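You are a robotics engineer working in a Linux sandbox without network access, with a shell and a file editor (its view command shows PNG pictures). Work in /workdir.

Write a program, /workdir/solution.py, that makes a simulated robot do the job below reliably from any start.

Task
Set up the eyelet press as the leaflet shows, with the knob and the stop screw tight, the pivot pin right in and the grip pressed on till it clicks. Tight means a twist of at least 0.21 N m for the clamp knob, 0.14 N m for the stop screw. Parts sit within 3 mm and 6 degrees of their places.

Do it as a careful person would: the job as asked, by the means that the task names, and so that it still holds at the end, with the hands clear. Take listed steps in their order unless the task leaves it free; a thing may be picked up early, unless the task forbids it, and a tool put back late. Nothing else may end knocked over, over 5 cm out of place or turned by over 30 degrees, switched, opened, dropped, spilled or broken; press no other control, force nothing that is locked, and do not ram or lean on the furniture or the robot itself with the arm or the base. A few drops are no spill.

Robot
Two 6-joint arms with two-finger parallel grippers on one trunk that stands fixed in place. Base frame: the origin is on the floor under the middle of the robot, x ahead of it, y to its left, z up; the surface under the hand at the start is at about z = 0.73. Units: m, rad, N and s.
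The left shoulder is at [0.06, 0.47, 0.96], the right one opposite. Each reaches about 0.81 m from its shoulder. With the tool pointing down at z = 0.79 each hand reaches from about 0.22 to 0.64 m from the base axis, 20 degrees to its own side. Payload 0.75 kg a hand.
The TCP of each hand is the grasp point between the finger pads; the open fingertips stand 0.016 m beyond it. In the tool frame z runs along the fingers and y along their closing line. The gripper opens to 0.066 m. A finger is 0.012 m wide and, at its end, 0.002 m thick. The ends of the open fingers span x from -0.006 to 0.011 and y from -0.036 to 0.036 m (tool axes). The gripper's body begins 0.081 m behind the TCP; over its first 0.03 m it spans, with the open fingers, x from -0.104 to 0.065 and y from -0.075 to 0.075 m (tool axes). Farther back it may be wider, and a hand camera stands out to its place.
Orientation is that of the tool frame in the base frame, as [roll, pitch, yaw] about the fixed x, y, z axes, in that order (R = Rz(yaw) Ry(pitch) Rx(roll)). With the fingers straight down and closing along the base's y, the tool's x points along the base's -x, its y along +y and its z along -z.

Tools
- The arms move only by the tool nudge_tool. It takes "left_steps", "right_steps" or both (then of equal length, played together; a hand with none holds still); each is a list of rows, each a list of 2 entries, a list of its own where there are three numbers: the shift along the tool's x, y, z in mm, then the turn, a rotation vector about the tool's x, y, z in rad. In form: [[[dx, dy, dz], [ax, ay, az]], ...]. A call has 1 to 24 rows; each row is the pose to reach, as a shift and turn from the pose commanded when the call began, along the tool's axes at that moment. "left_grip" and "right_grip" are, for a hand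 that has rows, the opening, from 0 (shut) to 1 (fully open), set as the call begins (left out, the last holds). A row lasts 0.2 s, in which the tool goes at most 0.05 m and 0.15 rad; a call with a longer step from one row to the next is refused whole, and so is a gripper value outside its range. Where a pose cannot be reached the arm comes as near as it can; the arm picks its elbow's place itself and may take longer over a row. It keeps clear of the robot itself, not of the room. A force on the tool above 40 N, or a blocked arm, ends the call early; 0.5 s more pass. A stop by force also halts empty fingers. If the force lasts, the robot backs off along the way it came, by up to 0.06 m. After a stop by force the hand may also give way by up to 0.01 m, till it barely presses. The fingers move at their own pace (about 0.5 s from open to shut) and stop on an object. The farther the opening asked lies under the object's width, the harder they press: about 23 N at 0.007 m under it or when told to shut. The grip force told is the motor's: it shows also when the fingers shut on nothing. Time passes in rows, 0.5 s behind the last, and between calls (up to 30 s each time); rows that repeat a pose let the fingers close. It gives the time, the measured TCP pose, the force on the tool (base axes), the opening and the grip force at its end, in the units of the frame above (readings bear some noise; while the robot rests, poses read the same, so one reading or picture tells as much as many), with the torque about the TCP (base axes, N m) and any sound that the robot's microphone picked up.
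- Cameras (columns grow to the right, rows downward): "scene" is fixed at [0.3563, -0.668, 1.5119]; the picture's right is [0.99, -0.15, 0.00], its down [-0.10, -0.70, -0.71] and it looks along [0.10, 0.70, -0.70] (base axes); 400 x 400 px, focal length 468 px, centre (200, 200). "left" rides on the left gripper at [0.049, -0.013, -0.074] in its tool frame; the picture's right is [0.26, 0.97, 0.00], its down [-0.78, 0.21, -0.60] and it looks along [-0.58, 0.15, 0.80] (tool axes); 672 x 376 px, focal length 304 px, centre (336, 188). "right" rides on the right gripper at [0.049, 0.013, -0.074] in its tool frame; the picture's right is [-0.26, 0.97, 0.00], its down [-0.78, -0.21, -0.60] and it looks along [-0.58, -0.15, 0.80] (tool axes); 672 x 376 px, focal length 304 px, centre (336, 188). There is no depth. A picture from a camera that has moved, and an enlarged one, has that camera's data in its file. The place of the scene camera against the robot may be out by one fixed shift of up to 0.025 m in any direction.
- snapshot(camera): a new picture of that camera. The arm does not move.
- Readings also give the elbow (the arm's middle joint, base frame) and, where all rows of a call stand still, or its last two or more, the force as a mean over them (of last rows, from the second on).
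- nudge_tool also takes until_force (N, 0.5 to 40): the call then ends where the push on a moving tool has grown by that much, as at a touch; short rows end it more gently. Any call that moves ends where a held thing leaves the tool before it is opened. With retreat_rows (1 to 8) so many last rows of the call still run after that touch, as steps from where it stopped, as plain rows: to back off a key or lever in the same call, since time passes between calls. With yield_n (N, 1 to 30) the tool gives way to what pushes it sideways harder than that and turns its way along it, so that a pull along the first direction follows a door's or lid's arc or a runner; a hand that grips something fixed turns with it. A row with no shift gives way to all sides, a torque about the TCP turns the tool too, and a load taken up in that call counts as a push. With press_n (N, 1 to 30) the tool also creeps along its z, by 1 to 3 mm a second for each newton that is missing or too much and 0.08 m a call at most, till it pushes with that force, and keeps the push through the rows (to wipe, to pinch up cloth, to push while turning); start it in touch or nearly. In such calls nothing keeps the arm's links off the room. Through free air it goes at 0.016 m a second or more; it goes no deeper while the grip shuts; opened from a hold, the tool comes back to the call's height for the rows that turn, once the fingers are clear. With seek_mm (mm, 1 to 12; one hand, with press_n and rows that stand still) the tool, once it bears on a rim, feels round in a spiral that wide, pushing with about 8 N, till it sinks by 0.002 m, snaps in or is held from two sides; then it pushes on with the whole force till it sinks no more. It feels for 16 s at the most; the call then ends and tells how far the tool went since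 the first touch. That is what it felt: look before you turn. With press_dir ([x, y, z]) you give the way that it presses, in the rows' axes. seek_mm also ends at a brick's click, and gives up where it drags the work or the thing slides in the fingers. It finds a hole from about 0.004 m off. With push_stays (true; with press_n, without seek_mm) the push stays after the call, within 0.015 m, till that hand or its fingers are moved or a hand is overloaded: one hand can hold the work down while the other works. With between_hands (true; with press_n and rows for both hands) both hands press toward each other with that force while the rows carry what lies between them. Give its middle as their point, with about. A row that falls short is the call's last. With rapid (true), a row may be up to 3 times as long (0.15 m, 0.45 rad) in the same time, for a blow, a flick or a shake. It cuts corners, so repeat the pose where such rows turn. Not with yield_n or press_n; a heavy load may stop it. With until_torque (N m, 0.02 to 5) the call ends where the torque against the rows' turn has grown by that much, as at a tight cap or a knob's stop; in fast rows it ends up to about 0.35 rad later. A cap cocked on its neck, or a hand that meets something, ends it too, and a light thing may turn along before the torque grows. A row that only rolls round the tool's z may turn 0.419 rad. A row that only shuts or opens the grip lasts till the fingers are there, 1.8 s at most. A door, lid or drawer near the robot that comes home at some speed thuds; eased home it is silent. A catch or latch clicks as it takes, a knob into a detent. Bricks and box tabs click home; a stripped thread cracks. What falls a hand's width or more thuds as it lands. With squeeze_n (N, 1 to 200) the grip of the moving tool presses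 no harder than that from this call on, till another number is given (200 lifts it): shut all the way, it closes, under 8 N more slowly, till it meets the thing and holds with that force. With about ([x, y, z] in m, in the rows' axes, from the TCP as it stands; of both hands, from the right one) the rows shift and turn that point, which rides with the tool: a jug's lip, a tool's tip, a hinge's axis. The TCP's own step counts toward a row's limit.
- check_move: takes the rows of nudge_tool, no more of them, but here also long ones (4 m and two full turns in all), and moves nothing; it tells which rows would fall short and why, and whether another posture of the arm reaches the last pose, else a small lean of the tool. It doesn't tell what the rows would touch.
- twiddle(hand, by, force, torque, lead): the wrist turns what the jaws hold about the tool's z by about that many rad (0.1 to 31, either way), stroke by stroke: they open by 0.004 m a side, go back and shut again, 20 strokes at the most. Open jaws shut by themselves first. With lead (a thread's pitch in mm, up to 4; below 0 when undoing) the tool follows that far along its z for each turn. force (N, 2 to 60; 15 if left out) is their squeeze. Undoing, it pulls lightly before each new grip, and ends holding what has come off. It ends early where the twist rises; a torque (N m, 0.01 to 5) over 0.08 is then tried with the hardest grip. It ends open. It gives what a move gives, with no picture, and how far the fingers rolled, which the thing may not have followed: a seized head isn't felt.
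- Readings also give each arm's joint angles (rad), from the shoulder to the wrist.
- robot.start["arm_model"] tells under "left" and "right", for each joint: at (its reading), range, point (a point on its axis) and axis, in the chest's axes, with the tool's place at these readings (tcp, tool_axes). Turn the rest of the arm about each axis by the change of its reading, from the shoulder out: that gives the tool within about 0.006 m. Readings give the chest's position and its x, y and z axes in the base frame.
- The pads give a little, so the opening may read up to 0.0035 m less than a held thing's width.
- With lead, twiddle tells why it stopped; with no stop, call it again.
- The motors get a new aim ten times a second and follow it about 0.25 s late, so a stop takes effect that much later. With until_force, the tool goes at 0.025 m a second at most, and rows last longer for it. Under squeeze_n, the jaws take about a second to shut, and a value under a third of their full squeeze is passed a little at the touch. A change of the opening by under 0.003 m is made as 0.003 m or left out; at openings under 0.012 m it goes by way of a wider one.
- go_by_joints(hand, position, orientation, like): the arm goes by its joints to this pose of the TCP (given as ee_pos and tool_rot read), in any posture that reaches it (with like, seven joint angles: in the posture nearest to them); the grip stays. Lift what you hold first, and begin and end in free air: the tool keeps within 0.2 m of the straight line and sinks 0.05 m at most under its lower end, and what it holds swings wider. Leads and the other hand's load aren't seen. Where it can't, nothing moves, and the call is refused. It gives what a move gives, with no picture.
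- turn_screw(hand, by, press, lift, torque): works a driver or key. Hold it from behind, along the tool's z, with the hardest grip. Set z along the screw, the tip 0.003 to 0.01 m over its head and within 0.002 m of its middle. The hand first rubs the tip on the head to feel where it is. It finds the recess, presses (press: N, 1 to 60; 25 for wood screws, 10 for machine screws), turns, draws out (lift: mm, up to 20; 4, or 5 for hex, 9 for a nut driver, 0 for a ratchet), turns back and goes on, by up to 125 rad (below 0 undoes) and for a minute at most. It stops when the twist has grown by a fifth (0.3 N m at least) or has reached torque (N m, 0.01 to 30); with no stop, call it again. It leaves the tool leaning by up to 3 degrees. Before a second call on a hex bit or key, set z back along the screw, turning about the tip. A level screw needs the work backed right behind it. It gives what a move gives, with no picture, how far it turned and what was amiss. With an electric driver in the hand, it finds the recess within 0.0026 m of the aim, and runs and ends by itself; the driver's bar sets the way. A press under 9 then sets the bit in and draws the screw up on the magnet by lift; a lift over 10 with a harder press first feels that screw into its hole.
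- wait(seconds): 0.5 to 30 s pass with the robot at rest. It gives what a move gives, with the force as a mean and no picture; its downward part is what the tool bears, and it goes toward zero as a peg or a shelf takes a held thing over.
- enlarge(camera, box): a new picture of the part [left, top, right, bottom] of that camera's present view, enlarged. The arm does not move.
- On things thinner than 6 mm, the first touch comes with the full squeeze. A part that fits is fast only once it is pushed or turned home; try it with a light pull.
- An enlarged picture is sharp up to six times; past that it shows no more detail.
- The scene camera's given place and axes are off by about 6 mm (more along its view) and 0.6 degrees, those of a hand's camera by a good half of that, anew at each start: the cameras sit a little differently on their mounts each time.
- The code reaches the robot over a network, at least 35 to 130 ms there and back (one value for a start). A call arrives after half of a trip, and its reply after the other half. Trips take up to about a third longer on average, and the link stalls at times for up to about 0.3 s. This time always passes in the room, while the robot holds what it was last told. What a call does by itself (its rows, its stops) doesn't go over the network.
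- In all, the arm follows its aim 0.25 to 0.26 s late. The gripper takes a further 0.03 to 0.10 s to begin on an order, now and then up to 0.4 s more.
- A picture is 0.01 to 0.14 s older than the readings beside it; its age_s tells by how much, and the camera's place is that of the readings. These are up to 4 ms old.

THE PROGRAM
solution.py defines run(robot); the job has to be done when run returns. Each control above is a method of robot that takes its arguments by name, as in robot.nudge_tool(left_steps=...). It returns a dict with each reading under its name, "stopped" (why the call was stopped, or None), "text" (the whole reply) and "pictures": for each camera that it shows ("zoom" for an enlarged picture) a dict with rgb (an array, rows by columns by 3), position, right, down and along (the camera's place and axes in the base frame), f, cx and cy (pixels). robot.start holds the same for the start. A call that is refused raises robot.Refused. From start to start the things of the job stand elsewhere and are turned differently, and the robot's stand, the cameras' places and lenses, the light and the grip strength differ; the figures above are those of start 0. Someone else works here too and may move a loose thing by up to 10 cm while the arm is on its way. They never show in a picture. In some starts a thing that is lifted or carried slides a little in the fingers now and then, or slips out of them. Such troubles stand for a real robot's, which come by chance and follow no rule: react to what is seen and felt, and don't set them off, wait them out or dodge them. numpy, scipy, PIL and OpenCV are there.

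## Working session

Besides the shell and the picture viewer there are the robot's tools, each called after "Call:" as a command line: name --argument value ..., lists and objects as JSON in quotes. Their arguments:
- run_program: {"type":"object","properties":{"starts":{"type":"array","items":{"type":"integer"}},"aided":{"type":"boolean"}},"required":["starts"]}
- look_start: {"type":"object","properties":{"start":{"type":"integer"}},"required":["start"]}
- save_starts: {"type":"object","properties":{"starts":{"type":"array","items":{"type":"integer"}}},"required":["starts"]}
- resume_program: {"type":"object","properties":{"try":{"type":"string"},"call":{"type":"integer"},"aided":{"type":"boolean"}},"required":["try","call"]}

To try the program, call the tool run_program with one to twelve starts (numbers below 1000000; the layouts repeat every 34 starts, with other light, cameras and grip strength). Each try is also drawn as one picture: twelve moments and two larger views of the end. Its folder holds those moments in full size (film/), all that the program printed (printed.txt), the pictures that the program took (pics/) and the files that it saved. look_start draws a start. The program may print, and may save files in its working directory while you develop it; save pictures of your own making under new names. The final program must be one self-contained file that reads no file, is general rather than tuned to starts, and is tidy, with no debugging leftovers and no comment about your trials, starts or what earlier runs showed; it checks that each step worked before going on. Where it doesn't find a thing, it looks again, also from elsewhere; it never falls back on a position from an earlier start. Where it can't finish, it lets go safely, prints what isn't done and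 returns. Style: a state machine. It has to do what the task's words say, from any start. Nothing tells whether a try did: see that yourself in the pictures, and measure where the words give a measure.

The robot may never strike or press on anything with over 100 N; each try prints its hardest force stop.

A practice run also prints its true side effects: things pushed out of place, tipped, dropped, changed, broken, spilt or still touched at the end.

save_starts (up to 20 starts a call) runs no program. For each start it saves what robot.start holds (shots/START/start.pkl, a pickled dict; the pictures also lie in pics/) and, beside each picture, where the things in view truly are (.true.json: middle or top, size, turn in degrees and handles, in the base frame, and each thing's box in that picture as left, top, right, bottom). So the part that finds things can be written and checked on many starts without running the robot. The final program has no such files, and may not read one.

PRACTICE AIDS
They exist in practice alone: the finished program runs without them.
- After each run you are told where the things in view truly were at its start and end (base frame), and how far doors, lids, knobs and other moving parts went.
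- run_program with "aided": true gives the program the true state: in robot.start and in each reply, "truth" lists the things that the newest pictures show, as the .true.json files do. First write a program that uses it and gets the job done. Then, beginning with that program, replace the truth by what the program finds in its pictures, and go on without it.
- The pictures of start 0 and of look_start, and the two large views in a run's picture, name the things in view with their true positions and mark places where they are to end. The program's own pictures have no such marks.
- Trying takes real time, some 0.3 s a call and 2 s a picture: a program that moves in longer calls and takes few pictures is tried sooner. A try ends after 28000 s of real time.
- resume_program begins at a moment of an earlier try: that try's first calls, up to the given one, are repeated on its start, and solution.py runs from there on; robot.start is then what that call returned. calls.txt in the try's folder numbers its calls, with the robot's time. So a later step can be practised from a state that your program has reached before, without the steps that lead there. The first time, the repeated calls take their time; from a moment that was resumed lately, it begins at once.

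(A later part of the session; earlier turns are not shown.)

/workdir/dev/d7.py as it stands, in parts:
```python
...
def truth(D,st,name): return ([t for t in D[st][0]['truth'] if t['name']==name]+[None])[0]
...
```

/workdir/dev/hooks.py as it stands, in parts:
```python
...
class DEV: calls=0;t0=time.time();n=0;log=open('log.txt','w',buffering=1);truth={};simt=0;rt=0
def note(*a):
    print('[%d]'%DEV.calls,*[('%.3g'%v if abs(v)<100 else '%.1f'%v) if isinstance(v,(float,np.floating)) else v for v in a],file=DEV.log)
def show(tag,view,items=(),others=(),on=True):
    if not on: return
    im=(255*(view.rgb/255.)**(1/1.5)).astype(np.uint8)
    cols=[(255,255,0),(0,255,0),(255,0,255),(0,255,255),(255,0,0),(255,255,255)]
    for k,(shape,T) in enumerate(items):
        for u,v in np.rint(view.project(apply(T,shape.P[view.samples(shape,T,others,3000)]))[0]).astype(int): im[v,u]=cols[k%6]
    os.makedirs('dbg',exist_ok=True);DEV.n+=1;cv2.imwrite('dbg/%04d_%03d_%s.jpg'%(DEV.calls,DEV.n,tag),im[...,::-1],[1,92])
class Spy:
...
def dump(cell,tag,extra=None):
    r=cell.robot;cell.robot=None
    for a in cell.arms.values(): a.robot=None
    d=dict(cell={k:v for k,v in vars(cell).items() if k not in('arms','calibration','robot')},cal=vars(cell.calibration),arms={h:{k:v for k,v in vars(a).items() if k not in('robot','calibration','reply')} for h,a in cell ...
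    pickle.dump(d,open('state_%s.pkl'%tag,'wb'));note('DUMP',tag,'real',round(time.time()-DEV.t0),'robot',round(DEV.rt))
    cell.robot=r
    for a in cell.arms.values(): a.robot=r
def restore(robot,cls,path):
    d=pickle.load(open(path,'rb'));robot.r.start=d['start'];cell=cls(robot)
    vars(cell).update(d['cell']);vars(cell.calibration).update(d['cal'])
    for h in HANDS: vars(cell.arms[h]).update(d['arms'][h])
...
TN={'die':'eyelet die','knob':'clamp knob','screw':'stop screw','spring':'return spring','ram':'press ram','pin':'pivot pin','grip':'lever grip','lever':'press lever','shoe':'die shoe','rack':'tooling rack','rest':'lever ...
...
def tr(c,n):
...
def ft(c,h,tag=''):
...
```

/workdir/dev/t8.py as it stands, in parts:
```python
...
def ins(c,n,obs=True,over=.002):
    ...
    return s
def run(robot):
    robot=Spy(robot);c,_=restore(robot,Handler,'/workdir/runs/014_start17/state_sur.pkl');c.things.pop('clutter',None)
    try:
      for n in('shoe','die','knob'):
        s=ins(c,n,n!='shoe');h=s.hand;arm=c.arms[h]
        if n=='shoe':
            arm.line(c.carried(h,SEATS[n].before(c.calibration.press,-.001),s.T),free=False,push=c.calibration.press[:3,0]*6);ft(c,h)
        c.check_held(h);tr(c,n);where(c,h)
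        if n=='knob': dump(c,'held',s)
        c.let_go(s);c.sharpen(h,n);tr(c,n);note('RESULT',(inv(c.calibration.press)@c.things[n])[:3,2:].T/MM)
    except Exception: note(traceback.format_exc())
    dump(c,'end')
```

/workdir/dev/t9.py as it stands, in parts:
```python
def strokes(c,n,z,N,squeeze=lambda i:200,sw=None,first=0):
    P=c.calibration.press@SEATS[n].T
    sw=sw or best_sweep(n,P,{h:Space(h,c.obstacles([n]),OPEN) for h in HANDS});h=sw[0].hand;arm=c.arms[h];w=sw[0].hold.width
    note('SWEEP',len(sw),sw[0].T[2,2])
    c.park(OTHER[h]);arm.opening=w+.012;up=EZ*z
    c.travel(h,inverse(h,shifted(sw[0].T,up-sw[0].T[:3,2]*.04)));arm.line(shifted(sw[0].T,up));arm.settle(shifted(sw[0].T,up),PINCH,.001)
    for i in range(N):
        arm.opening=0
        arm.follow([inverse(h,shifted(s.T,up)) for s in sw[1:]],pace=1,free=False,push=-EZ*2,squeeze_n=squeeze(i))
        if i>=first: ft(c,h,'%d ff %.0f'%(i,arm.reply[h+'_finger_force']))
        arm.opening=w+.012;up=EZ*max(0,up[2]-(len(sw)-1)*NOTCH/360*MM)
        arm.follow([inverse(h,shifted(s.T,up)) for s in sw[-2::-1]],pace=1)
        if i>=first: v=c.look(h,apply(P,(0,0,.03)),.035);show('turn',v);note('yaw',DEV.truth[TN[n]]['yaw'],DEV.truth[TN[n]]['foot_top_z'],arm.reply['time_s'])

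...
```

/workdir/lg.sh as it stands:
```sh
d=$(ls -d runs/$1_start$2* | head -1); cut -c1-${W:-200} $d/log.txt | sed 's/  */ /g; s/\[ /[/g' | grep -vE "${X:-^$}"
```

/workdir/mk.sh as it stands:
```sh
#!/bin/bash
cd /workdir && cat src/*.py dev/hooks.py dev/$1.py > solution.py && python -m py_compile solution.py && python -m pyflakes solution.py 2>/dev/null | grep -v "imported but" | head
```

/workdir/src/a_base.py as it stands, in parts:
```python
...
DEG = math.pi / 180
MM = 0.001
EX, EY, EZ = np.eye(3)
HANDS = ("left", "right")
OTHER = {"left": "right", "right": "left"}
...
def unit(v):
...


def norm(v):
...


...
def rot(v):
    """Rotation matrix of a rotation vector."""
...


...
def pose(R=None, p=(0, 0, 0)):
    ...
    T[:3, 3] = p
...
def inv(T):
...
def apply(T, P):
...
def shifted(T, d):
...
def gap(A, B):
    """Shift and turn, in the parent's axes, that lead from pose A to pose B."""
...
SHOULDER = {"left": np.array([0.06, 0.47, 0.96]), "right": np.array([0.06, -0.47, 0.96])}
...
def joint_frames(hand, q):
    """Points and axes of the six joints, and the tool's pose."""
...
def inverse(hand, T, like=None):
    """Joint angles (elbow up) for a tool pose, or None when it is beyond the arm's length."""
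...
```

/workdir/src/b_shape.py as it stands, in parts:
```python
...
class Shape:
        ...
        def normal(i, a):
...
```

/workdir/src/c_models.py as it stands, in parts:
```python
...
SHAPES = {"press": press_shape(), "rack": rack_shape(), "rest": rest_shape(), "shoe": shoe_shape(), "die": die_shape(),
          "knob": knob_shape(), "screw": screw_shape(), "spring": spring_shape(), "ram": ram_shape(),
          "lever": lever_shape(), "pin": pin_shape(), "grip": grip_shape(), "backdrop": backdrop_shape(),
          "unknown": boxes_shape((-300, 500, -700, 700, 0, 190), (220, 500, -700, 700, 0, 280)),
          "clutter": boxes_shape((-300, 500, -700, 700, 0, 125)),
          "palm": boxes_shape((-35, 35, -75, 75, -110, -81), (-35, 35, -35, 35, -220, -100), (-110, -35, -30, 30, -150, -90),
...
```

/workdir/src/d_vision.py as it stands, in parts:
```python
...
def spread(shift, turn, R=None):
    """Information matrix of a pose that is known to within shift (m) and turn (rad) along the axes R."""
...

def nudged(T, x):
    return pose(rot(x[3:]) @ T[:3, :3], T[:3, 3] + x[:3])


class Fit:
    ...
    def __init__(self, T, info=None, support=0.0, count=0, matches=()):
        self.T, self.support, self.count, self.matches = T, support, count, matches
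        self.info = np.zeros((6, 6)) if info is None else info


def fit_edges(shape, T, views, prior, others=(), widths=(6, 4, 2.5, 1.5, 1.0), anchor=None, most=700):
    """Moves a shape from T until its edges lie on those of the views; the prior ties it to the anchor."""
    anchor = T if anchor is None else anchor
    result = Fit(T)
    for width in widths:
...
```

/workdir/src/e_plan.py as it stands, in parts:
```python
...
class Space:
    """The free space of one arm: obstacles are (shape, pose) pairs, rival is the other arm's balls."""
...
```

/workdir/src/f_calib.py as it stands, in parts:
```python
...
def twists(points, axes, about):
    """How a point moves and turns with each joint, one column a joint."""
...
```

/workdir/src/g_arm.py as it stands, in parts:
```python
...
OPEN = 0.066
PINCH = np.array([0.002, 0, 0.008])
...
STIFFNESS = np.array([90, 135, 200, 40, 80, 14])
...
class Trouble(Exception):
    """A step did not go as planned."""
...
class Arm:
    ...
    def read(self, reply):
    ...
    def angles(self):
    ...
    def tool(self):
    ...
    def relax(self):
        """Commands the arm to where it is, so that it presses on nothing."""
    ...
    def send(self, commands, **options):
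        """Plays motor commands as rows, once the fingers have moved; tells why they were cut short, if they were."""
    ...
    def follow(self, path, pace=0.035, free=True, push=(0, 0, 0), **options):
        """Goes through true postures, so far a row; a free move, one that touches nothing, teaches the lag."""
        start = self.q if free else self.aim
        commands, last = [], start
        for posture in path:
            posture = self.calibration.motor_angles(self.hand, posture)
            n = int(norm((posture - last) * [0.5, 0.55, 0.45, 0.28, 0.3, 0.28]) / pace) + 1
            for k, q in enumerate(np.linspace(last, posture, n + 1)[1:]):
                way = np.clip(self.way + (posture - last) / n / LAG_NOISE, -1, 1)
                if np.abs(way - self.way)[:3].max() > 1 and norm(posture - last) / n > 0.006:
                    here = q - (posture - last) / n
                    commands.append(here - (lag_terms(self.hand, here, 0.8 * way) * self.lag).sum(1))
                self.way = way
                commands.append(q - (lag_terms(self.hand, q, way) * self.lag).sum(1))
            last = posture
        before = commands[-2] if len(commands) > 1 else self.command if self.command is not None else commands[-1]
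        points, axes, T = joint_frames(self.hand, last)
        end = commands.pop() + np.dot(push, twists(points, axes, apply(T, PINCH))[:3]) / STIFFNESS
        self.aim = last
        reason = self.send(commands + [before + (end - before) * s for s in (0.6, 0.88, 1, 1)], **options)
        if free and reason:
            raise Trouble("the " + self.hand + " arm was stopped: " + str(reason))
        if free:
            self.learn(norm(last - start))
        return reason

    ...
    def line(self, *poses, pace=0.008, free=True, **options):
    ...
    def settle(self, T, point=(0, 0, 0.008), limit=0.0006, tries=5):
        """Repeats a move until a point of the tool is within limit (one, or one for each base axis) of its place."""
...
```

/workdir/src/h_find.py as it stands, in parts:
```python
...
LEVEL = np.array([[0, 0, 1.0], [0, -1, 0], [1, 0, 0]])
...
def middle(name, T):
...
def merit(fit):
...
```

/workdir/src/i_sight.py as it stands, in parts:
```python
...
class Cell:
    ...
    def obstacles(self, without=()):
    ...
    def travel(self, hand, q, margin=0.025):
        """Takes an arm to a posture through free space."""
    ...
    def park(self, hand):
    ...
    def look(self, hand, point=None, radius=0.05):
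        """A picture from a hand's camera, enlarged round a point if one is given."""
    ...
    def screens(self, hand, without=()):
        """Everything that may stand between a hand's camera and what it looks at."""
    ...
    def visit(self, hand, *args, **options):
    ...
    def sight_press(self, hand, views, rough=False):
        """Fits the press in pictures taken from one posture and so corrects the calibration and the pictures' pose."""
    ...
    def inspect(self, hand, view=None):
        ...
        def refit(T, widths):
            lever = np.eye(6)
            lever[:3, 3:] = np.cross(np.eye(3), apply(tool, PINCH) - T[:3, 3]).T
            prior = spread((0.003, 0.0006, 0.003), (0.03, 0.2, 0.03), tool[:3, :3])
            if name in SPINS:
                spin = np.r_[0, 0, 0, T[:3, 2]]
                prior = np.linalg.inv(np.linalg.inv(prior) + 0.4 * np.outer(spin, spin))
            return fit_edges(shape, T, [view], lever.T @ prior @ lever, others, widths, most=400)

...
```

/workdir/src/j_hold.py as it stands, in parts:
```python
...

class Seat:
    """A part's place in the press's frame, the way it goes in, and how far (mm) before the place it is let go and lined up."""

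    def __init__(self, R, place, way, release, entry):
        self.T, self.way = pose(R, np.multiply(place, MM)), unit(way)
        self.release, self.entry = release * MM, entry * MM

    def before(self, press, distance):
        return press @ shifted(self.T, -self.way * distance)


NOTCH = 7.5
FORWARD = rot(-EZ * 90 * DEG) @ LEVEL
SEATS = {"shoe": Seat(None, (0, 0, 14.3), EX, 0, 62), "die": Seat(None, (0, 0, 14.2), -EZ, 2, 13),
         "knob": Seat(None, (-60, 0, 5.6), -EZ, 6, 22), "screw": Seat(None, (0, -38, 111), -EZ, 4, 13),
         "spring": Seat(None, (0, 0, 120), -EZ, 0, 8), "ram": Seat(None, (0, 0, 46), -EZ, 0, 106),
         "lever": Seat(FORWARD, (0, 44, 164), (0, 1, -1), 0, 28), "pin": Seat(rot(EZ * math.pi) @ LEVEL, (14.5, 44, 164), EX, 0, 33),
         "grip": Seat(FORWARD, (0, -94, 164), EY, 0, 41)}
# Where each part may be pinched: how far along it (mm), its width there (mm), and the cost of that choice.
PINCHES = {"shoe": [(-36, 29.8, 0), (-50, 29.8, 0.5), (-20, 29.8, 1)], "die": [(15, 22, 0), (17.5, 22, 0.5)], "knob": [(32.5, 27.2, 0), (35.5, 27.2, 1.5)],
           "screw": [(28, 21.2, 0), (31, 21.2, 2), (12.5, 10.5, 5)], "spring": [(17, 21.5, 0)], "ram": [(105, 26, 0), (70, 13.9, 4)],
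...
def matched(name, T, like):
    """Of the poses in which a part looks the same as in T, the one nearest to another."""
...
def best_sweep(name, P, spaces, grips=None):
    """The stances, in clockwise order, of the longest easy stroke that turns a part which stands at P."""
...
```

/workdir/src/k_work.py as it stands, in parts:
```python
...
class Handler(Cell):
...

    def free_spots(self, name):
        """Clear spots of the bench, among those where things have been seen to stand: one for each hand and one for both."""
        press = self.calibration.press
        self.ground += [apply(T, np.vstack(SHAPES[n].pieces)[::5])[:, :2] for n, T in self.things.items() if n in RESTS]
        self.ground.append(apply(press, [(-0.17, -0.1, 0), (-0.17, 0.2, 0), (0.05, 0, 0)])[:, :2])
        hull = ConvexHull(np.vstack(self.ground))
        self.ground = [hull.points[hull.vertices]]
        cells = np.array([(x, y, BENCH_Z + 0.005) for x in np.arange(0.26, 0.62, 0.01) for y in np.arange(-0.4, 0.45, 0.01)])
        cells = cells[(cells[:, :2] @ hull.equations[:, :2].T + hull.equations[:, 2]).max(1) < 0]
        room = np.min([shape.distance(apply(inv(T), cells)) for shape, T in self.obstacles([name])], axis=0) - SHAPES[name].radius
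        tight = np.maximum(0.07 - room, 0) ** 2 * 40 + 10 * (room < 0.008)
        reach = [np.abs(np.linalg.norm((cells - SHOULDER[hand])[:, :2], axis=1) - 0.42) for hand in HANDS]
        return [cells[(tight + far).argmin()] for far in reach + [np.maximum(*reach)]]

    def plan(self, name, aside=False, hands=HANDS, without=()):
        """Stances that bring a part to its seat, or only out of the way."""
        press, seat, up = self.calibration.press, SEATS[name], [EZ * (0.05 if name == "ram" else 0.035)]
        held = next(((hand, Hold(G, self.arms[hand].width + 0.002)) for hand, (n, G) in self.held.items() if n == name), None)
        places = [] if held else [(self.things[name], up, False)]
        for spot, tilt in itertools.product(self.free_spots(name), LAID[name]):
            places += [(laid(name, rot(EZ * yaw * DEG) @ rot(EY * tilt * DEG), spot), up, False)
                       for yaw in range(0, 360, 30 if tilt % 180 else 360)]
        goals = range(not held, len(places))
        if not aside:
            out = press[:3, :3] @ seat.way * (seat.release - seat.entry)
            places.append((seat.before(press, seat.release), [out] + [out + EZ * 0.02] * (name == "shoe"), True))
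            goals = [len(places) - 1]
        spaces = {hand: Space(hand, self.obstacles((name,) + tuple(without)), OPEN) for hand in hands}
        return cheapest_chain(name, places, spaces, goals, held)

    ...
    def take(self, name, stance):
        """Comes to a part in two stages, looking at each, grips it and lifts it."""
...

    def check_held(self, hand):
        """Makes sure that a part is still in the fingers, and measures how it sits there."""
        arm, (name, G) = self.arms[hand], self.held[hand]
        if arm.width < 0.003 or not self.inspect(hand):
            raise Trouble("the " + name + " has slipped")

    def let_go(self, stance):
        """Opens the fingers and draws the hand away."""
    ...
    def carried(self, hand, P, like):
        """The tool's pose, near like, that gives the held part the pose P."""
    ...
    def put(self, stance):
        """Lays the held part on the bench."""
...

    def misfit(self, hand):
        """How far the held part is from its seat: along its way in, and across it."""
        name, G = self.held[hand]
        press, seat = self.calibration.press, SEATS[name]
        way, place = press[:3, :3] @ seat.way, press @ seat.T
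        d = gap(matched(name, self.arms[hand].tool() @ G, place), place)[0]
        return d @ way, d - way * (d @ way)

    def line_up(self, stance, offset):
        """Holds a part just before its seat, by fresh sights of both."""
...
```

```bash
cd /workdir && X=TEXT bash lg.sh 022 17 | sed 's/foot_top_z//'
```

```text
[217] SWEEP 15 -0.866
[265] FT 20 ff 4 left F [1.92 -9.39 -7.8 ] M [0.26 -0.24 0.21] pinch [-59.08 -0.23 37.52] dq [-1. 0. -2. 15. 2. -16.] w 27.2
[267] yaw -129.0 [0.736, 0.775] 722.9
[268] FT 21 ff 7 left F [1.92 -11.33 -0.6 ] M [0.17 -0.08 0.17] pinch [-59.06 -0.2 37.74] dq [-1. -2. 2. -11. -2. 5.] w 26.8
[270] yaw -129.0 [0.736, 0.775] 734.7
[283] LAD 0.05 1 M -0.03 0.08 rolled -13.6 yaw -129.0
[289] LAD 0.3 1 M -0.03 0.02 rolled -13.4 yaw -129.0
[291] STOPPED nudge_tool stopped in row 4 (left hand): the torque grew by the amount asked; the commanded pose is now the measured one
[295] LAD 0.05 0 M 0.02 -0.24 rolled -1.6 yaw -131.0
[297] STOPPED nudge_tool stopped in row 3 (left hand): the torque grew by the amount asked; the commanded pose is now the measured one
[301] LAD 0.1 0 M -0.03 -0.23 rolled -1.04 yaw -132.0
[303] STOPPED nudge_tool stopped in row 4 (left hand): the torque grew by the amount asked; the commanded pose is now the measured one
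[307] LAD 0.15 0 M -0.1 -0.05 rolled -2.16 yaw -134.0
[309] STOPPED nudge_tool stopped in row 5 (left hand): the torque grew by the amount asked; the commanded pose is now the measured one
[313] LAD 0.15 0 M -0.01 -0.05 rolled -3.94 yaw -137.0
[315] STOPPED nudge_tool stopped in row 5 (left hand): the torque grew by the amount asked; the commanded pose is now the measured one
[319] LAD 0.2 0 M -0.08 -0.09 rolled -3.15 yaw -140.0
[321] STOPPED nudge_tool stopped in row 4 (left hand): the torque grew by the amount asked; the commanded pose is now the measured one
[325] LAD 0.2 0 M -0.04 -0.18 rolled -0.846 yaw -141.0
[327] STOPPED nudge_tool stopped in row 5 (left hand): the torque grew by the amount asked; the commanded pose is now the measured one
[331] LAD 0.25 0 M -0.09 -0.08 rolled -3.33 yaw -143.0
[333] STOPPED nudge_tool stopped in row 4 (left hand): the torque grew by the amount asked; the commanded pose is now the measured one
[337] LAD 0.25 0 M 0.01 -0.23 rolled -1.62 yaw -145.0
[339] STOPPED nudge_tool stopped in row 5 (left hand): the torque grew by the amount asked; the commanded pose is now the measured one
[343] LAD 0.3 0 M -0.13 -0.04 rolled -2.15 yaw -147.0
[345] STOPPED nudge_tool stopped in row 4 (left hand): the torque grew by the amount asked; the commanded pose is now the measured one
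[349] LAD 0.3 0 M -0.09 -0.06 rolled -1.23 yaw -148.0
[351] STOPPED nudge_tool stopped in row 4 (left hand): the torque grew by the amount asked; the commanded pose is now the measured one
[355] LAD 0.35 0 M 0.1 -0.06 rolled -1.51 yaw -149.0
[357] STOPPED nudge_tool stopped in row 4 (left hand): the torque grew by the amount asked; the commanded pose is now the measured one
[361] LAD 0.4 0 M -0.06 -0.02 rolled -1.53 yaw -150.0
[367] LAD 1 0 M -0.04 0.56 rolled -11.6 yaw -158.0
[373] LAD 1 0 M 0.06 0.75 rolled -10.9 yaw -163.0
[379] LAD 1 1 M -0.12 -0.03 rolled -13.6 yaw -163.0
[379] DUMP end real 328 robot 324
```

```bash
cd /workdir
python - <<'E'
p='src/g_arm.py';s=open(p).read()
old=s[s.index("        before = commands[-2] if len"):s.index("        if free and reason:")]
new='''        points, axes, T = joint_frames(self.hand, last)
        commands = list(commands + np.dot(push, twists(points, axes, apply(T, PINCH))[:3]) / STIFFNESS)
        end, self.aim = commands.pop(), last
        before = commands[-1] if commands else end if self.command is None else self.command
        reason = self.send(commands + [before + (end - before) * s for s in (0.6, 0.88, 1, 1)], **options)
'''
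s=s.replace(old,new);open(p,'w').write(s)
s=open('dev/t8.py').read()
s=s[:s.index('def run')]+'''
def fetch(c,n):
    while True:
        s=c.plan(n)[0]
        if not c.held: c.take(n,s)
        elif not s.seated: c.put(s)
        else: break
    c.travel(s.hand,inverse(s.hand,shifted(s.T,s.exits[-1])));return s
'''
open('dev/x8.py','w').write(s)
open('dev/t8.py','w').write(s+'''
def run(robot):
    robot=Spy(robot);c,_=restore(robot,Handler,'/workdir/runs/014_start17/state_sur.pkl');c.things.pop('clutter',None)
    try:
        n='shoe';s=ins(c,n,False);h=s.hand;arm=c.arms[h];PR=c.calibration.press[:3,:3]
        arm.line(c.carried(h,SEATS[n].before(c.calibration.press,-.001),s.T),free=False,push=PR[:,0]*3);c.let_go(s)
        n='die';s=fetch(c,n);h=s.hand;arm=c.arms[h];seat=SEATS[n]
        c.line_up(s,0*EZ);c.line_up(s,0*EZ)
        def T(d,o): return shifted(c.carried(h,seat.before(c.calibration.press,d*MM),s.T),PR@np.r_[o,0]*MM)
        def rep(tag): a,b=c.misfit(h);note(tag,a/MM,-(b@PR)[:2]/MM,np.array(arm.reply[h+'_ft_force'])@PR,arm.reply['time_s']);return a/MM
        for meth in('spiral','seek','spiral5'):
          for k in range(5):
            o=1.4*np.array([math.cos(k*1.257),math.sin(k*1.257)])
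            arm.line(T(12,o));arm.settle(T(12,o),c.held[h][1][:3,3],.0007,3)
            arm.line(T(8.5,o),free=False,pace=.003,push=-EZ*2)
            if rep(meth+' touch')>6:
                if meth=='seek':
                    arm.send([arm.command]*2,press_n=6,seek_mm=3,press_dir=(-arm.tool()[2,:3]).tolist())
                else:
                    arm.line(*[T(8.5,o+(.6+2*i/19)*np.array([math.cos(i*.9),math.sin(i*.9)])) for i in range(20)],free=False,push=-EZ*(5 if '5' in meth else 2))
                rep('   done')
            arm.relax();a,b=c.misfit(h);arm.line(shifted(arm.tool(),EZ*(.014-a)),free=False,pace=.004);c.check_held(h)
    except Exception: note(traceback.format_exc())
    dump(c,'end')
''')
E
./mk.sh t8
```

```text
(no output)
```

Call:
resume_program --try "014_start17" --call 89 --aided true

```text
start 17: the program ran to its end; ended at 597 s after 184 calls; force stops 0; side effects: ep die is still touched; picture: runs/023_start17/film.png
truly, at the start (base frame, m): die shoe middle [0.242, 0.116, 0.735], turned 52.0 degrees; eyelet die middle [0.419, 0.479, 0.742], turned -79.0 degrees; return spring middle [0.24, 0.051, 0.743], turned -115.0 degrees; press ram middle [0.329, 0.451, 0.797], turned -72.0 degrees; press lever middle [0.452, -0.078, 0.762], turned 134.0 degrees; pivot pin middle [0.39, -0.009, 0.755], turned -101.0 degrees; clamp knob middle [0.426, 0.317, 0.744], turned 51.0 degrees; stop screw middle [0.291, 0.256, 0.741], turned 36.0 degrees; lever grip middle [0.374, -0.113, 0.759], turned -101.0 degrees; lever rest middle [0.411, -0.075, 0.742], turned -101.0 degrees; tooling rack middle [0.279, 0.405, 0.752], turned -72.0 degrees; eyelet press leaflet middle [0.663, 0.163, 0.863], turned -87.0 degrees
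truly, at the end (base frame, m): die shoe middle [0.342, 0.107, 0.749], turned -78.0 degrees; eyelet die middle [0.381, 0.113, 0.772], turned -5.0 degrees; return spring middle [0.24, 0.051, 0.743], turned -115.0 degrees; press ram middle [0.329, 0.451, 0.797], turned -72.0 degrees; press lever middle [0.452, -0.078, 0.762], turned 134.0 degrees; pivot pin middle [0.39, -0.009, 0.755], turned -101.0 degrees; stop screw middle [0.291, 0.256, 0.741], turned 36.0 degrees; lever grip middle [0.374, -0.113, 0.759], turned -101.0 degrees; lever rest middle [0.411, -0.075, 0.742], turned -101.0 degrees; eyelet press leaflet middle [0.663, 0.163, 0.863], turned -87.0 degrees; tooling rack middle [0.279, 0.405, 0.752], turned -72.0 degrees; board cover middle [0.453, -0.463, 0.743], turned 12.0 degrees
```

```bash
cd /workdir && X="press left|record|STEP|HELD|at part|gripped" W=260 bash lg.sh 023 17
```

```text
[103] inspect shoe 0.869 341 [-0.07 0.38 0.21] [0.82 0.15 -0.15] 29.6
[103] TRUE shoe [-137.09 29.09 37.73] yaw 52 tilt 0 {'foot_top_z': [0.763, 0.773]}
[107] inspect shoe 0.842 361 [0.31 -0.56 -0.35] [0.56 -0.17 -0.1 ] 29.6
[112] inspect shoe 0.857 366 [0.11 -0.01 -0.29] [-0.27 0.19 0.05] 29.6
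[117] FT left F [-5.64 11.69 2.8 ] M [-0.28 0.02 0.03] pinch [-50.37 -0.39 26.2 ] dq [4. -2. 3. 5. -1. -1.] w 29.6
[132] inspect die 0.802 275 [-0.12 -0.01 -0.98] [0.17 0.53 -0.2 ] 20.4
[140] inspect die 0.826 284 [0.44 -0.06 1.93] [-0.19 -2.52 0.21] 20.4
[145] inspect die 0.824 282 [0.03 0.01 -0.04] [-0.07 0.08 0.08] 20.4
[151] spiral touch 9.99 [1.96 -0.3 ] [-4.42 11.64 9.7 ] 327.1
[153] done 9.68 [1.65 -1.14] [-4.62 16.08 10.7 ] 334.2
[156] inspect die 0.827 282 [-0.07 0. -0.08] [0.04 -0.05 -0.05] 20.4
[161] spiral touch 10.1 [0.7 1.34] [-4.84 10.61 10.9 ] 344.4
[163] done 5.06 [-2.63 0.87] [-3.52 13.5 4.4 ] 351.5
[166] inspect die 0.817 283 [0.02 -0.01 -0.04] [-0. 0.49 0.01] 20.4
[171] spiral touch 6.06 [-2.99 0.74] [-0.61 4.42 5.6 ] 362.6
[173] done 4.6 [-3.75 0.59] [-3.63 13.01 4.6 ] 369.7
[176] inspect die 0.822 284 [-0.04 0. 0.02] [-0. 0.22 0.01] 20.4
[181] spiral touch 9.96 [-1.23 -0.32] [-1.53 7.88 11. ] 380.5
[183] done 10.1 [-1.77 -1.62] [-3.1 15.05 11.2 ] 387.8
[186] inspect die 0.823 286 [-0.02 0.01 -0.1 ] [0.01 -0.04 -0.01] 20.4
[191] spiral touch 9.81 [1.33 -1.13] [-4.38 14.8 12.9 ] 398.3
[193] done 10.2 [-0.43 -3.43] [-3.21 14.05 9.3 ] 405.6
[196] inspect die 0.804 286 [-0.04 0. -0.05] [-0.02 0.34 0.03] 20.4
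[198] seek touch 9.99 [1.28 -0.42] [-2.02 2.06 8.9 ] 411.7
[199] TEXT ['the left tool went since the first touch: [-0.002, -0.0005, -0.0011]']
[199] done 8.75 [-0.03 -1. ] [-0.05 -16.94 10.7 ] 428.6
[202] inspect die 0.809 278 [-0.64 0.04 -0.79] [-0.21 0.99 0.24] 20.4
[204] seek touch 10.1 [0.85 1.2 ] [-4.1 15.15 11.3 ] 434.7
[205] STOPPED nudge_tool stopped in row 2 (left hand): it sank and bears again, or is held from two sides; the commanded pose is now the measured one
[205] TEXT ['the left tool went since the first touch: [-0.0002, 0.0, -0.0091]']
[206] done 0.866 [0.58 1. ] [0.15 3.65 -0.6 ] 448.4
[209] inspect die 0.793 279 [-0.39 -0.09 -0.94] [0.46 3.04 -0.57] 20.4
[212] seek touch 9.58 [-1.01 -0.34] [-0.61 4.93 6.5 ] 457.1
[213] TEXT ['the left tool went since the first touch: [-0.0027, -0.0003, -0.0001]']
[213] done 1.43 [-4.15 0.66] [-1.22 0.05 11.2 ] 474.9
[216] inspect die 0.817 280 [0.05 -0. -0.12] [-0.04 0.51 0.06] 20.4
[219] seek touch 9.97 [-1.03 -1.22] [-2.72 13.95 13.3 ] 483.2
[220] STOPPED nudge_tool stopped in row 2 (left hand): it sank and bears again, or is held from two sides; the commanded pose is now the measured one
[220] TEXT ['the left tool went since the first touch: [-0.0062, 0.001, -0.0084]']
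[221] done 2 [-6.84 0.61] [-0.43 7.75 -0.3 ] 492.1
[224] inspect die 0.809 284 [-0.09 -0.01 -0.13] [0.1 0.1 -0.14] 20.4
[226] seek touch 10.1 [1.17 -1.36] [-3.81 14.07 11.3 ] 499.2
[227] TEXT ['the left tool went since the first touch: [-0.0024, 0.0004, -0.0009]']
[227] done 9.23 [-0.35 -0.86] [-2.84 0.59 14.7 ] 516.1
[230] inspect die 0.784 277 [-0.49 0.06 -0.58] [-0.44 1.34 0.62] 20.4
[232] spiral5 touch 9.78 [1.8 -0.41] [-1.93 3.47 7.5 ] 522.4
[234] done 9.91 [1.32 -0.49] [-3.85 16.84 16.7 ] 529.7
[237] inspect die 0.791 282 [-0.04 -0. -0.02] [0.05 0.7 -0.08] 20.4
[242] spiral5 touch 10 [0.41 1.37] [-2.99 13.59 12.6 ] 540.2
[244] done 9.89 [-0.53 0.85] [-3.71 15.07 16.6 ] 547.5
[247] inspect die 0.79 281 [-0.03 0. -0.1 ] [-0.02 0.26 0.03] 20.4
[249] spiral5 touch 9.76 [-1.19 -0.11] [-1.87 6.72 10.5 ] 553.4
[251] done 9.99 [-1.19 0.59] [-3.79 14.68 16.8 ] 560.7
[254] inspect die 0.795 278 [-0.1 0.01 0.02] [-0. 0.12 -0. ] 20.4
[259] spiral5 touch 10 [-0.49 -1.88] [-3.85 9.48 9.8 ] 571.1
[261] done 9.67 [-2.24 -1.44] [-4.48 16.76 15.8 ] 578.4
[264] inspect die 0.794 284 [-0.01 -0.01 -0.06] [0.01 0.27 -0.02] 20.4
[268] spiral5 touch 9.89 [1.25 -1.89] [-1.87 11.62 10.3 ] 587.5
[270] done 9.77 [0.02 -1.66] [-3.84 15.92 16.6 ] 594.7
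[273] inspect die 0.765 295 [-0.12 0.07 0.59] [0.15 2.7 -0.24] 20.4
[273] DUMP end real 571 robot 564
```

```bash
cd /workdir
python - <<'E'
p='src/d_vision.py';s=open(p).read()
s=s.replace('''def nudged(T, x):''','''def levered(T, point):
    """The matrix that turns a small motion of T into that of a point which rides with it."""
    M = np.eye(6)
    M[:3, 3:] = np.cross(np.eye(3), point - T[:3, 3]).T
    return M


def pinned(info, T, point):
    """Knowledge of a pose about a point, restated about T's origin."""
    return levered(T, point).T @ info @ levered(T, point)


def nudged(T, x):''')
s=s.replace('''        self.info = np.zeros((6, 6)) if info is None else info
''','''        self.info = np.zeros((6, 6)) if info is None else info

    def doubt(self, point, turn):
        """Covariance of a point of the thing, if its turn was known beforehand to within so much."""
        M = levered(self.T, point)[:3]
        return M @ np.linalg.inv(self.info + spread(0.1, turn)) @ M.T
''')
open(p,'w').write(s)
p='src/i_sight.py';s=open(p).read()
s=s.replace('''            lever = np.eye(6)
            lever[:3, 3:] = np.cross(np.eye(3), apply(tool, PINCH) - T[:3, 3]).T
''','').replace("lever.T @ prior @ lever","pinned(prior, T, apply(tool, PINCH))")
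open(p,'w').write(s)
p='src/j_hold.py';s=open(p).read()
a=s.index('class Seat');b=s.index('# Where each part may')
s=s[:a]+'''class Seat:
    """A part's place in the press's frame, what it goes into and which way, and where (mm before the place) it does so."""

    def __init__(self, host, R, place, way, entry, rim, release=0):
        self.host, self.T, self.way = host, pose(R, np.multiply(place, MM)), unit(way)
        self.entry, self.rim, self.release = entry * MM, rim * MM, release * MM

    def before(self, frame, distance):
        return frame @ shifted(self.T, -self.way * distance)


NOTCH = 7.5
FORWARD = rot(-EZ * 90 * DEG) @ LEVEL
SEATS = {"shoe": Seat("press", None, (0.4, 0, 14.3), EX, 62, 56), "die": Seat("shoe", None, (0.4, 0, 14.2), -EZ, 13, 9.3, 1),
         "knob": Seat("shoe", None, (-59.8, 0, 5.6), -EZ, 22, 18, 6), "screw": Seat("press", None, (0, -38, 111), -EZ, 13, 9, 6),
         "spring": Seat("press", None, (0, 0, 120), -EZ, 7, 3), "ram": Seat("press", None, (0, 0, 46), -EZ, 106, 100),
         "lever": Seat("press", FORWARD, (0, 44, 164), (0, 1, -1), 36, 27),
         "pin": Seat("press", rot(EZ * math.pi) @ LEVEL, (14.5, 44, 164), EX, 33, 29),
         "grip": Seat("lever", FORWARD, (0, -94, 164), EY, 41, 36.5)}
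'''+s[b:]
open(p,'w').write(s)
p='src/k_work.py';s=open(p).read()
s=s[:s.index('    def misfit')].rstrip()+'\n'
s=s.replace('''    def free_spots(self, name):''','''    def frame(self, name):
        """The press's pose as it is implied by what a part goes into."""
        host, press = SEATS[name].host, self.calibration.press
        if host not in self.fitted:
            return press
        return matched(host, self.things[host], press @ SEATS[host].T) @ inv(SEATS[host].T)

    def free_spots(self, name):''').replace("press, seat, up = self.calibration.press, SEATS[name]","press, seat, up = self.frame(name), SEATS[name]")
open(p,'w').write(s)
E
cat > src/l_fit.py <<'E'


# ------------------------------------------------------------------- fitting

COARSE_TO_FINE = (14, 8, 5, 3, 2, 1.5)


class Fitter(Handler):
    """Brings parts into their seats."""

    def __init__(self, robot):
        super().__init__(robot)
        self.drift, self.drift_doubt = np.zeros(3), np.eye(3)

    def target(self, stance, distance, frame=None):
        """The tool's pose that holds the part so far before its seat."""
        name = self.held[stance.hand][0]
        place = SEATS[name].before(self.frame(name) if frame is None else frame, distance)
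        return shifted(self.carried(stance.hand, place, stance.T), self.drift)

    def misfit(self, hand):
        """How far the held part is from its seat: along its way in, and across it."""
        name, G = self.held[hand]
        frame, seat = self.frame(name), SEATS[name]
        way, place = frame[:3, :3] @ seat.way, shifted(frame @ seat.T, self.drift)
        d = gap(matched(name, self.arms[hand].tool() @ G, place), place)[0]
        return d @ way, d - way * (d @ way)

    def fit_near(self, eye, view, name, T, point):
        """Fits a thing whose turn is known well in an enlarged picture; gives a point's shift and its covariance."""
        prior, others = pinned(spread(0.0015, 0.006), T, point), self.screens(eye, [name])
        fit = max((fit_edges(SHAPES[name], T, [view], prior, others, widths) for widths in (COARSE_TO_FINE, COARSE_TO_FINE[2:])), key=merit)
        ray = unit(point - view.T[:3, 3])
        cover = fit.doubt(point, 0.006) + np.outer(ray, ray) * 0.0005 ** 2 + np.eye(3) * 0.0001 ** 2
        shift = apply(fit.T @ inv(T), point) - point
        note("  near", eye, name, merit(fit), fit.count, shift @ self.calibration.press[:3, :3] / MM, np.sqrt(np.diag(cover)) / MM)
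        show("near_" + name, view, [(SHAPES[name], fit.T)], others)
        return (shift, cover) if merit(fit) > 0.4 else (np.zeros(3), np.eye(3))

    def sight_seat(self, hand, eye):
        """Sees a held part and its seat in one picture, and so learns how far the arm's readings drift from the truth."""
        name, G = self.held[hand]
        seat, frame = SEATS[name], self.frame(name)
        mouth, tip = seat.before(frame, seat.rim)[:3, 3], matched(name, self.arms[hand].tool() @ G, frame @ seat.T)[:3, 3]
        centre = middle(name, self.arms[hand].tool() @ G)
        view = self.look(eye, (mouth + centre) / 2, max(0.036, norm(mouth - centre) / 2 + 0.02))
        if eye == hand:
            self.check_held(hand, view)
        elif not self.sight_press(eye, [self.look(eye), view]):
            return
        host, host_doubt = self.fit_near(eye, view, seat.host, self.things.get(seat.host, self.calibration.press), mouth)
        part, part_doubt = self.fit_near(eye, view, name, self.arms[hand].tool() @ self.held[hand][1], tip)
        gain = self.drift_doubt @ np.linalg.inv(self.drift_doubt + host_doubt + part_doubt)
        self.drift = self.drift + gain @ (host - part - self.drift)
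        self.drift_doubt = self.drift_doubt - gain @ self.drift_doubt + np.eye(3) * 0.0002 ** 2
        note("drift", self.drift @ frame[:3, :3] / MM, "off", -self.misfit(hand)[1] @ frame[:3, :3] / MM)

    def watch(self, hand):
        """Brings the other hand's camera to where it sees the held part's way in from another side."""
        name, other = self.held[hand][0], OTHER[hand]
        mouth = SEATS[name].before(self.frame(name), SEATS[name].entry + 0.004)[:3, 3]
        side = unit((SHOULDER[other] - mouth) * (1, 1, 0)) + 0.6 * EZ
        return other not in self.held and self.visit(other, mouth, 0.17, side, without=[name], room=0.03)

    def advance(self, stance):
        """Moves a lined-up part in by steps; tells how far from its seat it came to rest."""
        arm, seat = self.arms[stance.hand], SEATS[self.held[stance.hand][0]]
        first = max(seat.rim - 0.0045, seat.release - 0.002)
        for distance in np.linspace(first, seat.release - 0.002, math.ceil((first - seat.release + 0.002) / 0.009) + 1):
            stopped = arm.line(self.target(stance, distance), free=False, pace=0.004)
            along, across = self.misfit(stance.hand)
            note("step", distance / MM, along / MM, -across @ self.calibration.press[:3, :3] / MM)
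            if stopped or along > distance + 0.0028:
                break
            self.drift = self.drift - 0.3 * across
        return along

    def insert(self, stance):
        """Lines a held part up by sight and moves it in; where it meets the rim, it is drawn back and lined up anew."""
        hand, arm, name = stance.hand, self.arms[stance.hand], self.held[stance.hand][0]
        seat, eyes = SEATS[name], [hand]
        self.drift, self.drift_doubt = np.zeros(3), np.eye(3) * 0.001 ** 2
        self.travel(hand, inverse(hand, shifted(stance.T, stance.exits[-1])))
        self.sight_press(hand, [self.look(hand)])
        self.check_held(hand)
        arm.line(self.target(stance, seat.entry))
        for attempt in range(10):
            if attempt == 1 and self.watch(hand):
                eyes.append(OTHER[hand])
            for eye in eyes:
                self.sight_seat(hand, eye)
            self.drift = self.drift + self.rng.normal(size=3) * 0.0001 * max(attempt - 3, 0)
            arm.settle(self.target(stance, seat.entry), self.held[hand][1][:3, 3], 0.0009, 3)
            along = self.advance(stance)
            if along < seat.release + 0.0025:
                return
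            arm.line(shifted(arm.tool(), self.frame(name)[:3, :3] @ seat.way * (along - seat.entry)), free=False, pace=0.006)
        raise Trouble("the " + name + " does not go in")
E
sed -i 's/    def check_held(self, hand):/    def check_held(self, hand, view=None):/; s/not self.inspect(hand):/not self.inspect(hand, view):/' src/k_work.py
cat > dev/x8.py <<'E'
def fetch(c,n):
    for _ in range(8):
        s=c.plan(n)[0];note('PLAN',n,s.hand,s.seated,s.cost,'tilt',math.acos(-s.T[2,2])/DEG)
        try:
            if not c.held: c.take(n,s)
            elif not s.seated: c.put(s)
            else: return s
        except Trouble as e: note('TROUBLE',e)
def pic(c,h,n,tag='pic'):
    v=c.look(h,middle(n,c.calibration.press@SEATS[n].T),SHAPES[n].radius+.02);show(tag,v);tr(c,n)
def strokes(c,n,z,N,pitch,lim,first=0,step=1):
    P=c.calibration.press@SEATS[n].T
    sw=best_sweep(n,P,{h:Space(h,c.obstacles([n]),OPEN) for h in HANDS});h=sw[0].hand;arm=c.arms[h];w=sw[0].hold.width
    note('SWEEP',len(sw),sw[0].T[2,2]);sw=sw[::step]
    c.park(OTHER[h]);arm.opening=w+.012;up=EZ*z
    c.travel(h,inverse(h,shifted(sw[0].T,up-sw[0].T[:3,2]*.04)));c.sight_press(h,[c.look(h)]);arm.line(shifted(sw[0].T,up));arm.settle(shifted(sw[0].T,up),PINCH,.001);k=0
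    for i in range(N):
        arm.opening=0
        r=arm.follow([inverse(h,shifted(s.T,up)) for s in sw[1:]],pace=1,free=False,push=-EZ*1,squeeze_n=20,until_torque=lim)
        if r: ft(c,h,str(i));k+=1
        arm.opening=w+.012;up=EZ*max(0,up[2]-step*(len(sw)-1)*NOTCH/360*MM*pitch*(not r))
        m=int(np.argmin([norm(s.q-arm.angles()) for s in sw]))
        arm.follow([inverse(h,shifted(s.T,up)) for s in sw[max(m-1,0)::-1]],pace=1)
        if i>=first or r or i<2: v=c.look(h,apply(P,(0,0,.02)),.035);show('turn',v);t=DEV.truth[TN[n]];note(i,'yaw',t['yaw'],t['tilt'],t['foot_top_z'],arm.reply['time_s'])
        if k>=3: break
    arm.line(shifted(arm.tool(),-arm.tool()[:3,2]*.05))
E
cat dev/x8.py - > dev/t8.py <<'E'
def run(robot):
    robot=Spy(robot);c,_=restore(robot,Fitter,'/workdir/runs/017_start17/state_end.pkl');c.fitted=['shoe']
    try:
      for n in('screw','spring','ram','lever'):
        s=fetch(c,n);h=s.hand;c.insert(s);pic(c,h,n);c.let_go(s);pic(c,h,n);c.fitted.append(n);c.things[n]=c.calibration.press@SEATS[n].T
        if n=='screw': strokes(c,n,.007,32,.8,.2,12)
        dump(c,n)
    except Exception: note(traceback.format_exc())
    dump(c,'end')
E
./mk.sh t8
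```

```text
(no output)
```

Call:
resume_program --try "017_start17" --call 216 --aided true

```text
start 17: the program ran to its end; ended at 1029 s after 193 calls; force stops 0; side effects: ep lever is still touched; picture: runs/024_start17/film.png
truly, at the start (base frame, m): die shoe middle [0.242, 0.116, 0.735], turned 52.0 degrees; eyelet die middle [0.419, 0.479, 0.742], turned -79.0 degrees; return spring middle [0.24, 0.051, 0.743], turned -115.0 degrees; press ram middle [0.329, 0.451, 0.797], turned -72.0 degrees; press lever middle [0.452, -0.078, 0.762], turned 134.0 degrees; pivot pin middle [0.39, -0.009, 0.755], turned -101.0 degrees; clamp knob middle [0.426, 0.317, 0.744], turned 51.0 degrees; stop screw middle [0.291, 0.256, 0.741], turned 36.0 degrees; lever grip middle [0.374, -0.113, 0.759], turned -101.0 degrees; lever rest middle [0.411, -0.075, 0.742], turned -101.0 degrees; tooling rack middle [0.279, 0.405, 0.752], turned -72.0 degrees; eyelet press leaflet middle [0.663, 0.163, 0.863], turned -87.0 degrees
truly, at the end (base frame, m): die shoe middle [0.348, 0.107, 0.749], turned -78.0 degrees; eyelet die middle [0.383, 0.118, 0.762], turned -12.0 degrees; return spring middle [0.381, 0.114, 0.863], turned -28.0 degrees; press ram middle [0.38, 0.114, 0.831], turned -135.0 degrees; press lever middle [0.397, 0.054, 0.92], turned 60.0 degrees; pivot pin middle [0.39, -0.009, 0.755], turned -101.0 degrees; clamp knob middle [0.321, 0.102, 0.761], turned -130.0 degrees; stop screw middle [0.388, 0.077, 0.858], turned -144.0 degrees; lever grip middle [0.374, -0.113, 0.759], turned -101.0 degrees; lever rest middle [0.411, -0.075, 0.742], turned -101.0 degrees; eyelet press leaflet middle [0.663, 0.163, 0.863], turned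 -87.0 degrees; tooling rack middle [0.279, 0.405, 0.752], turned -72.0 degrees
```

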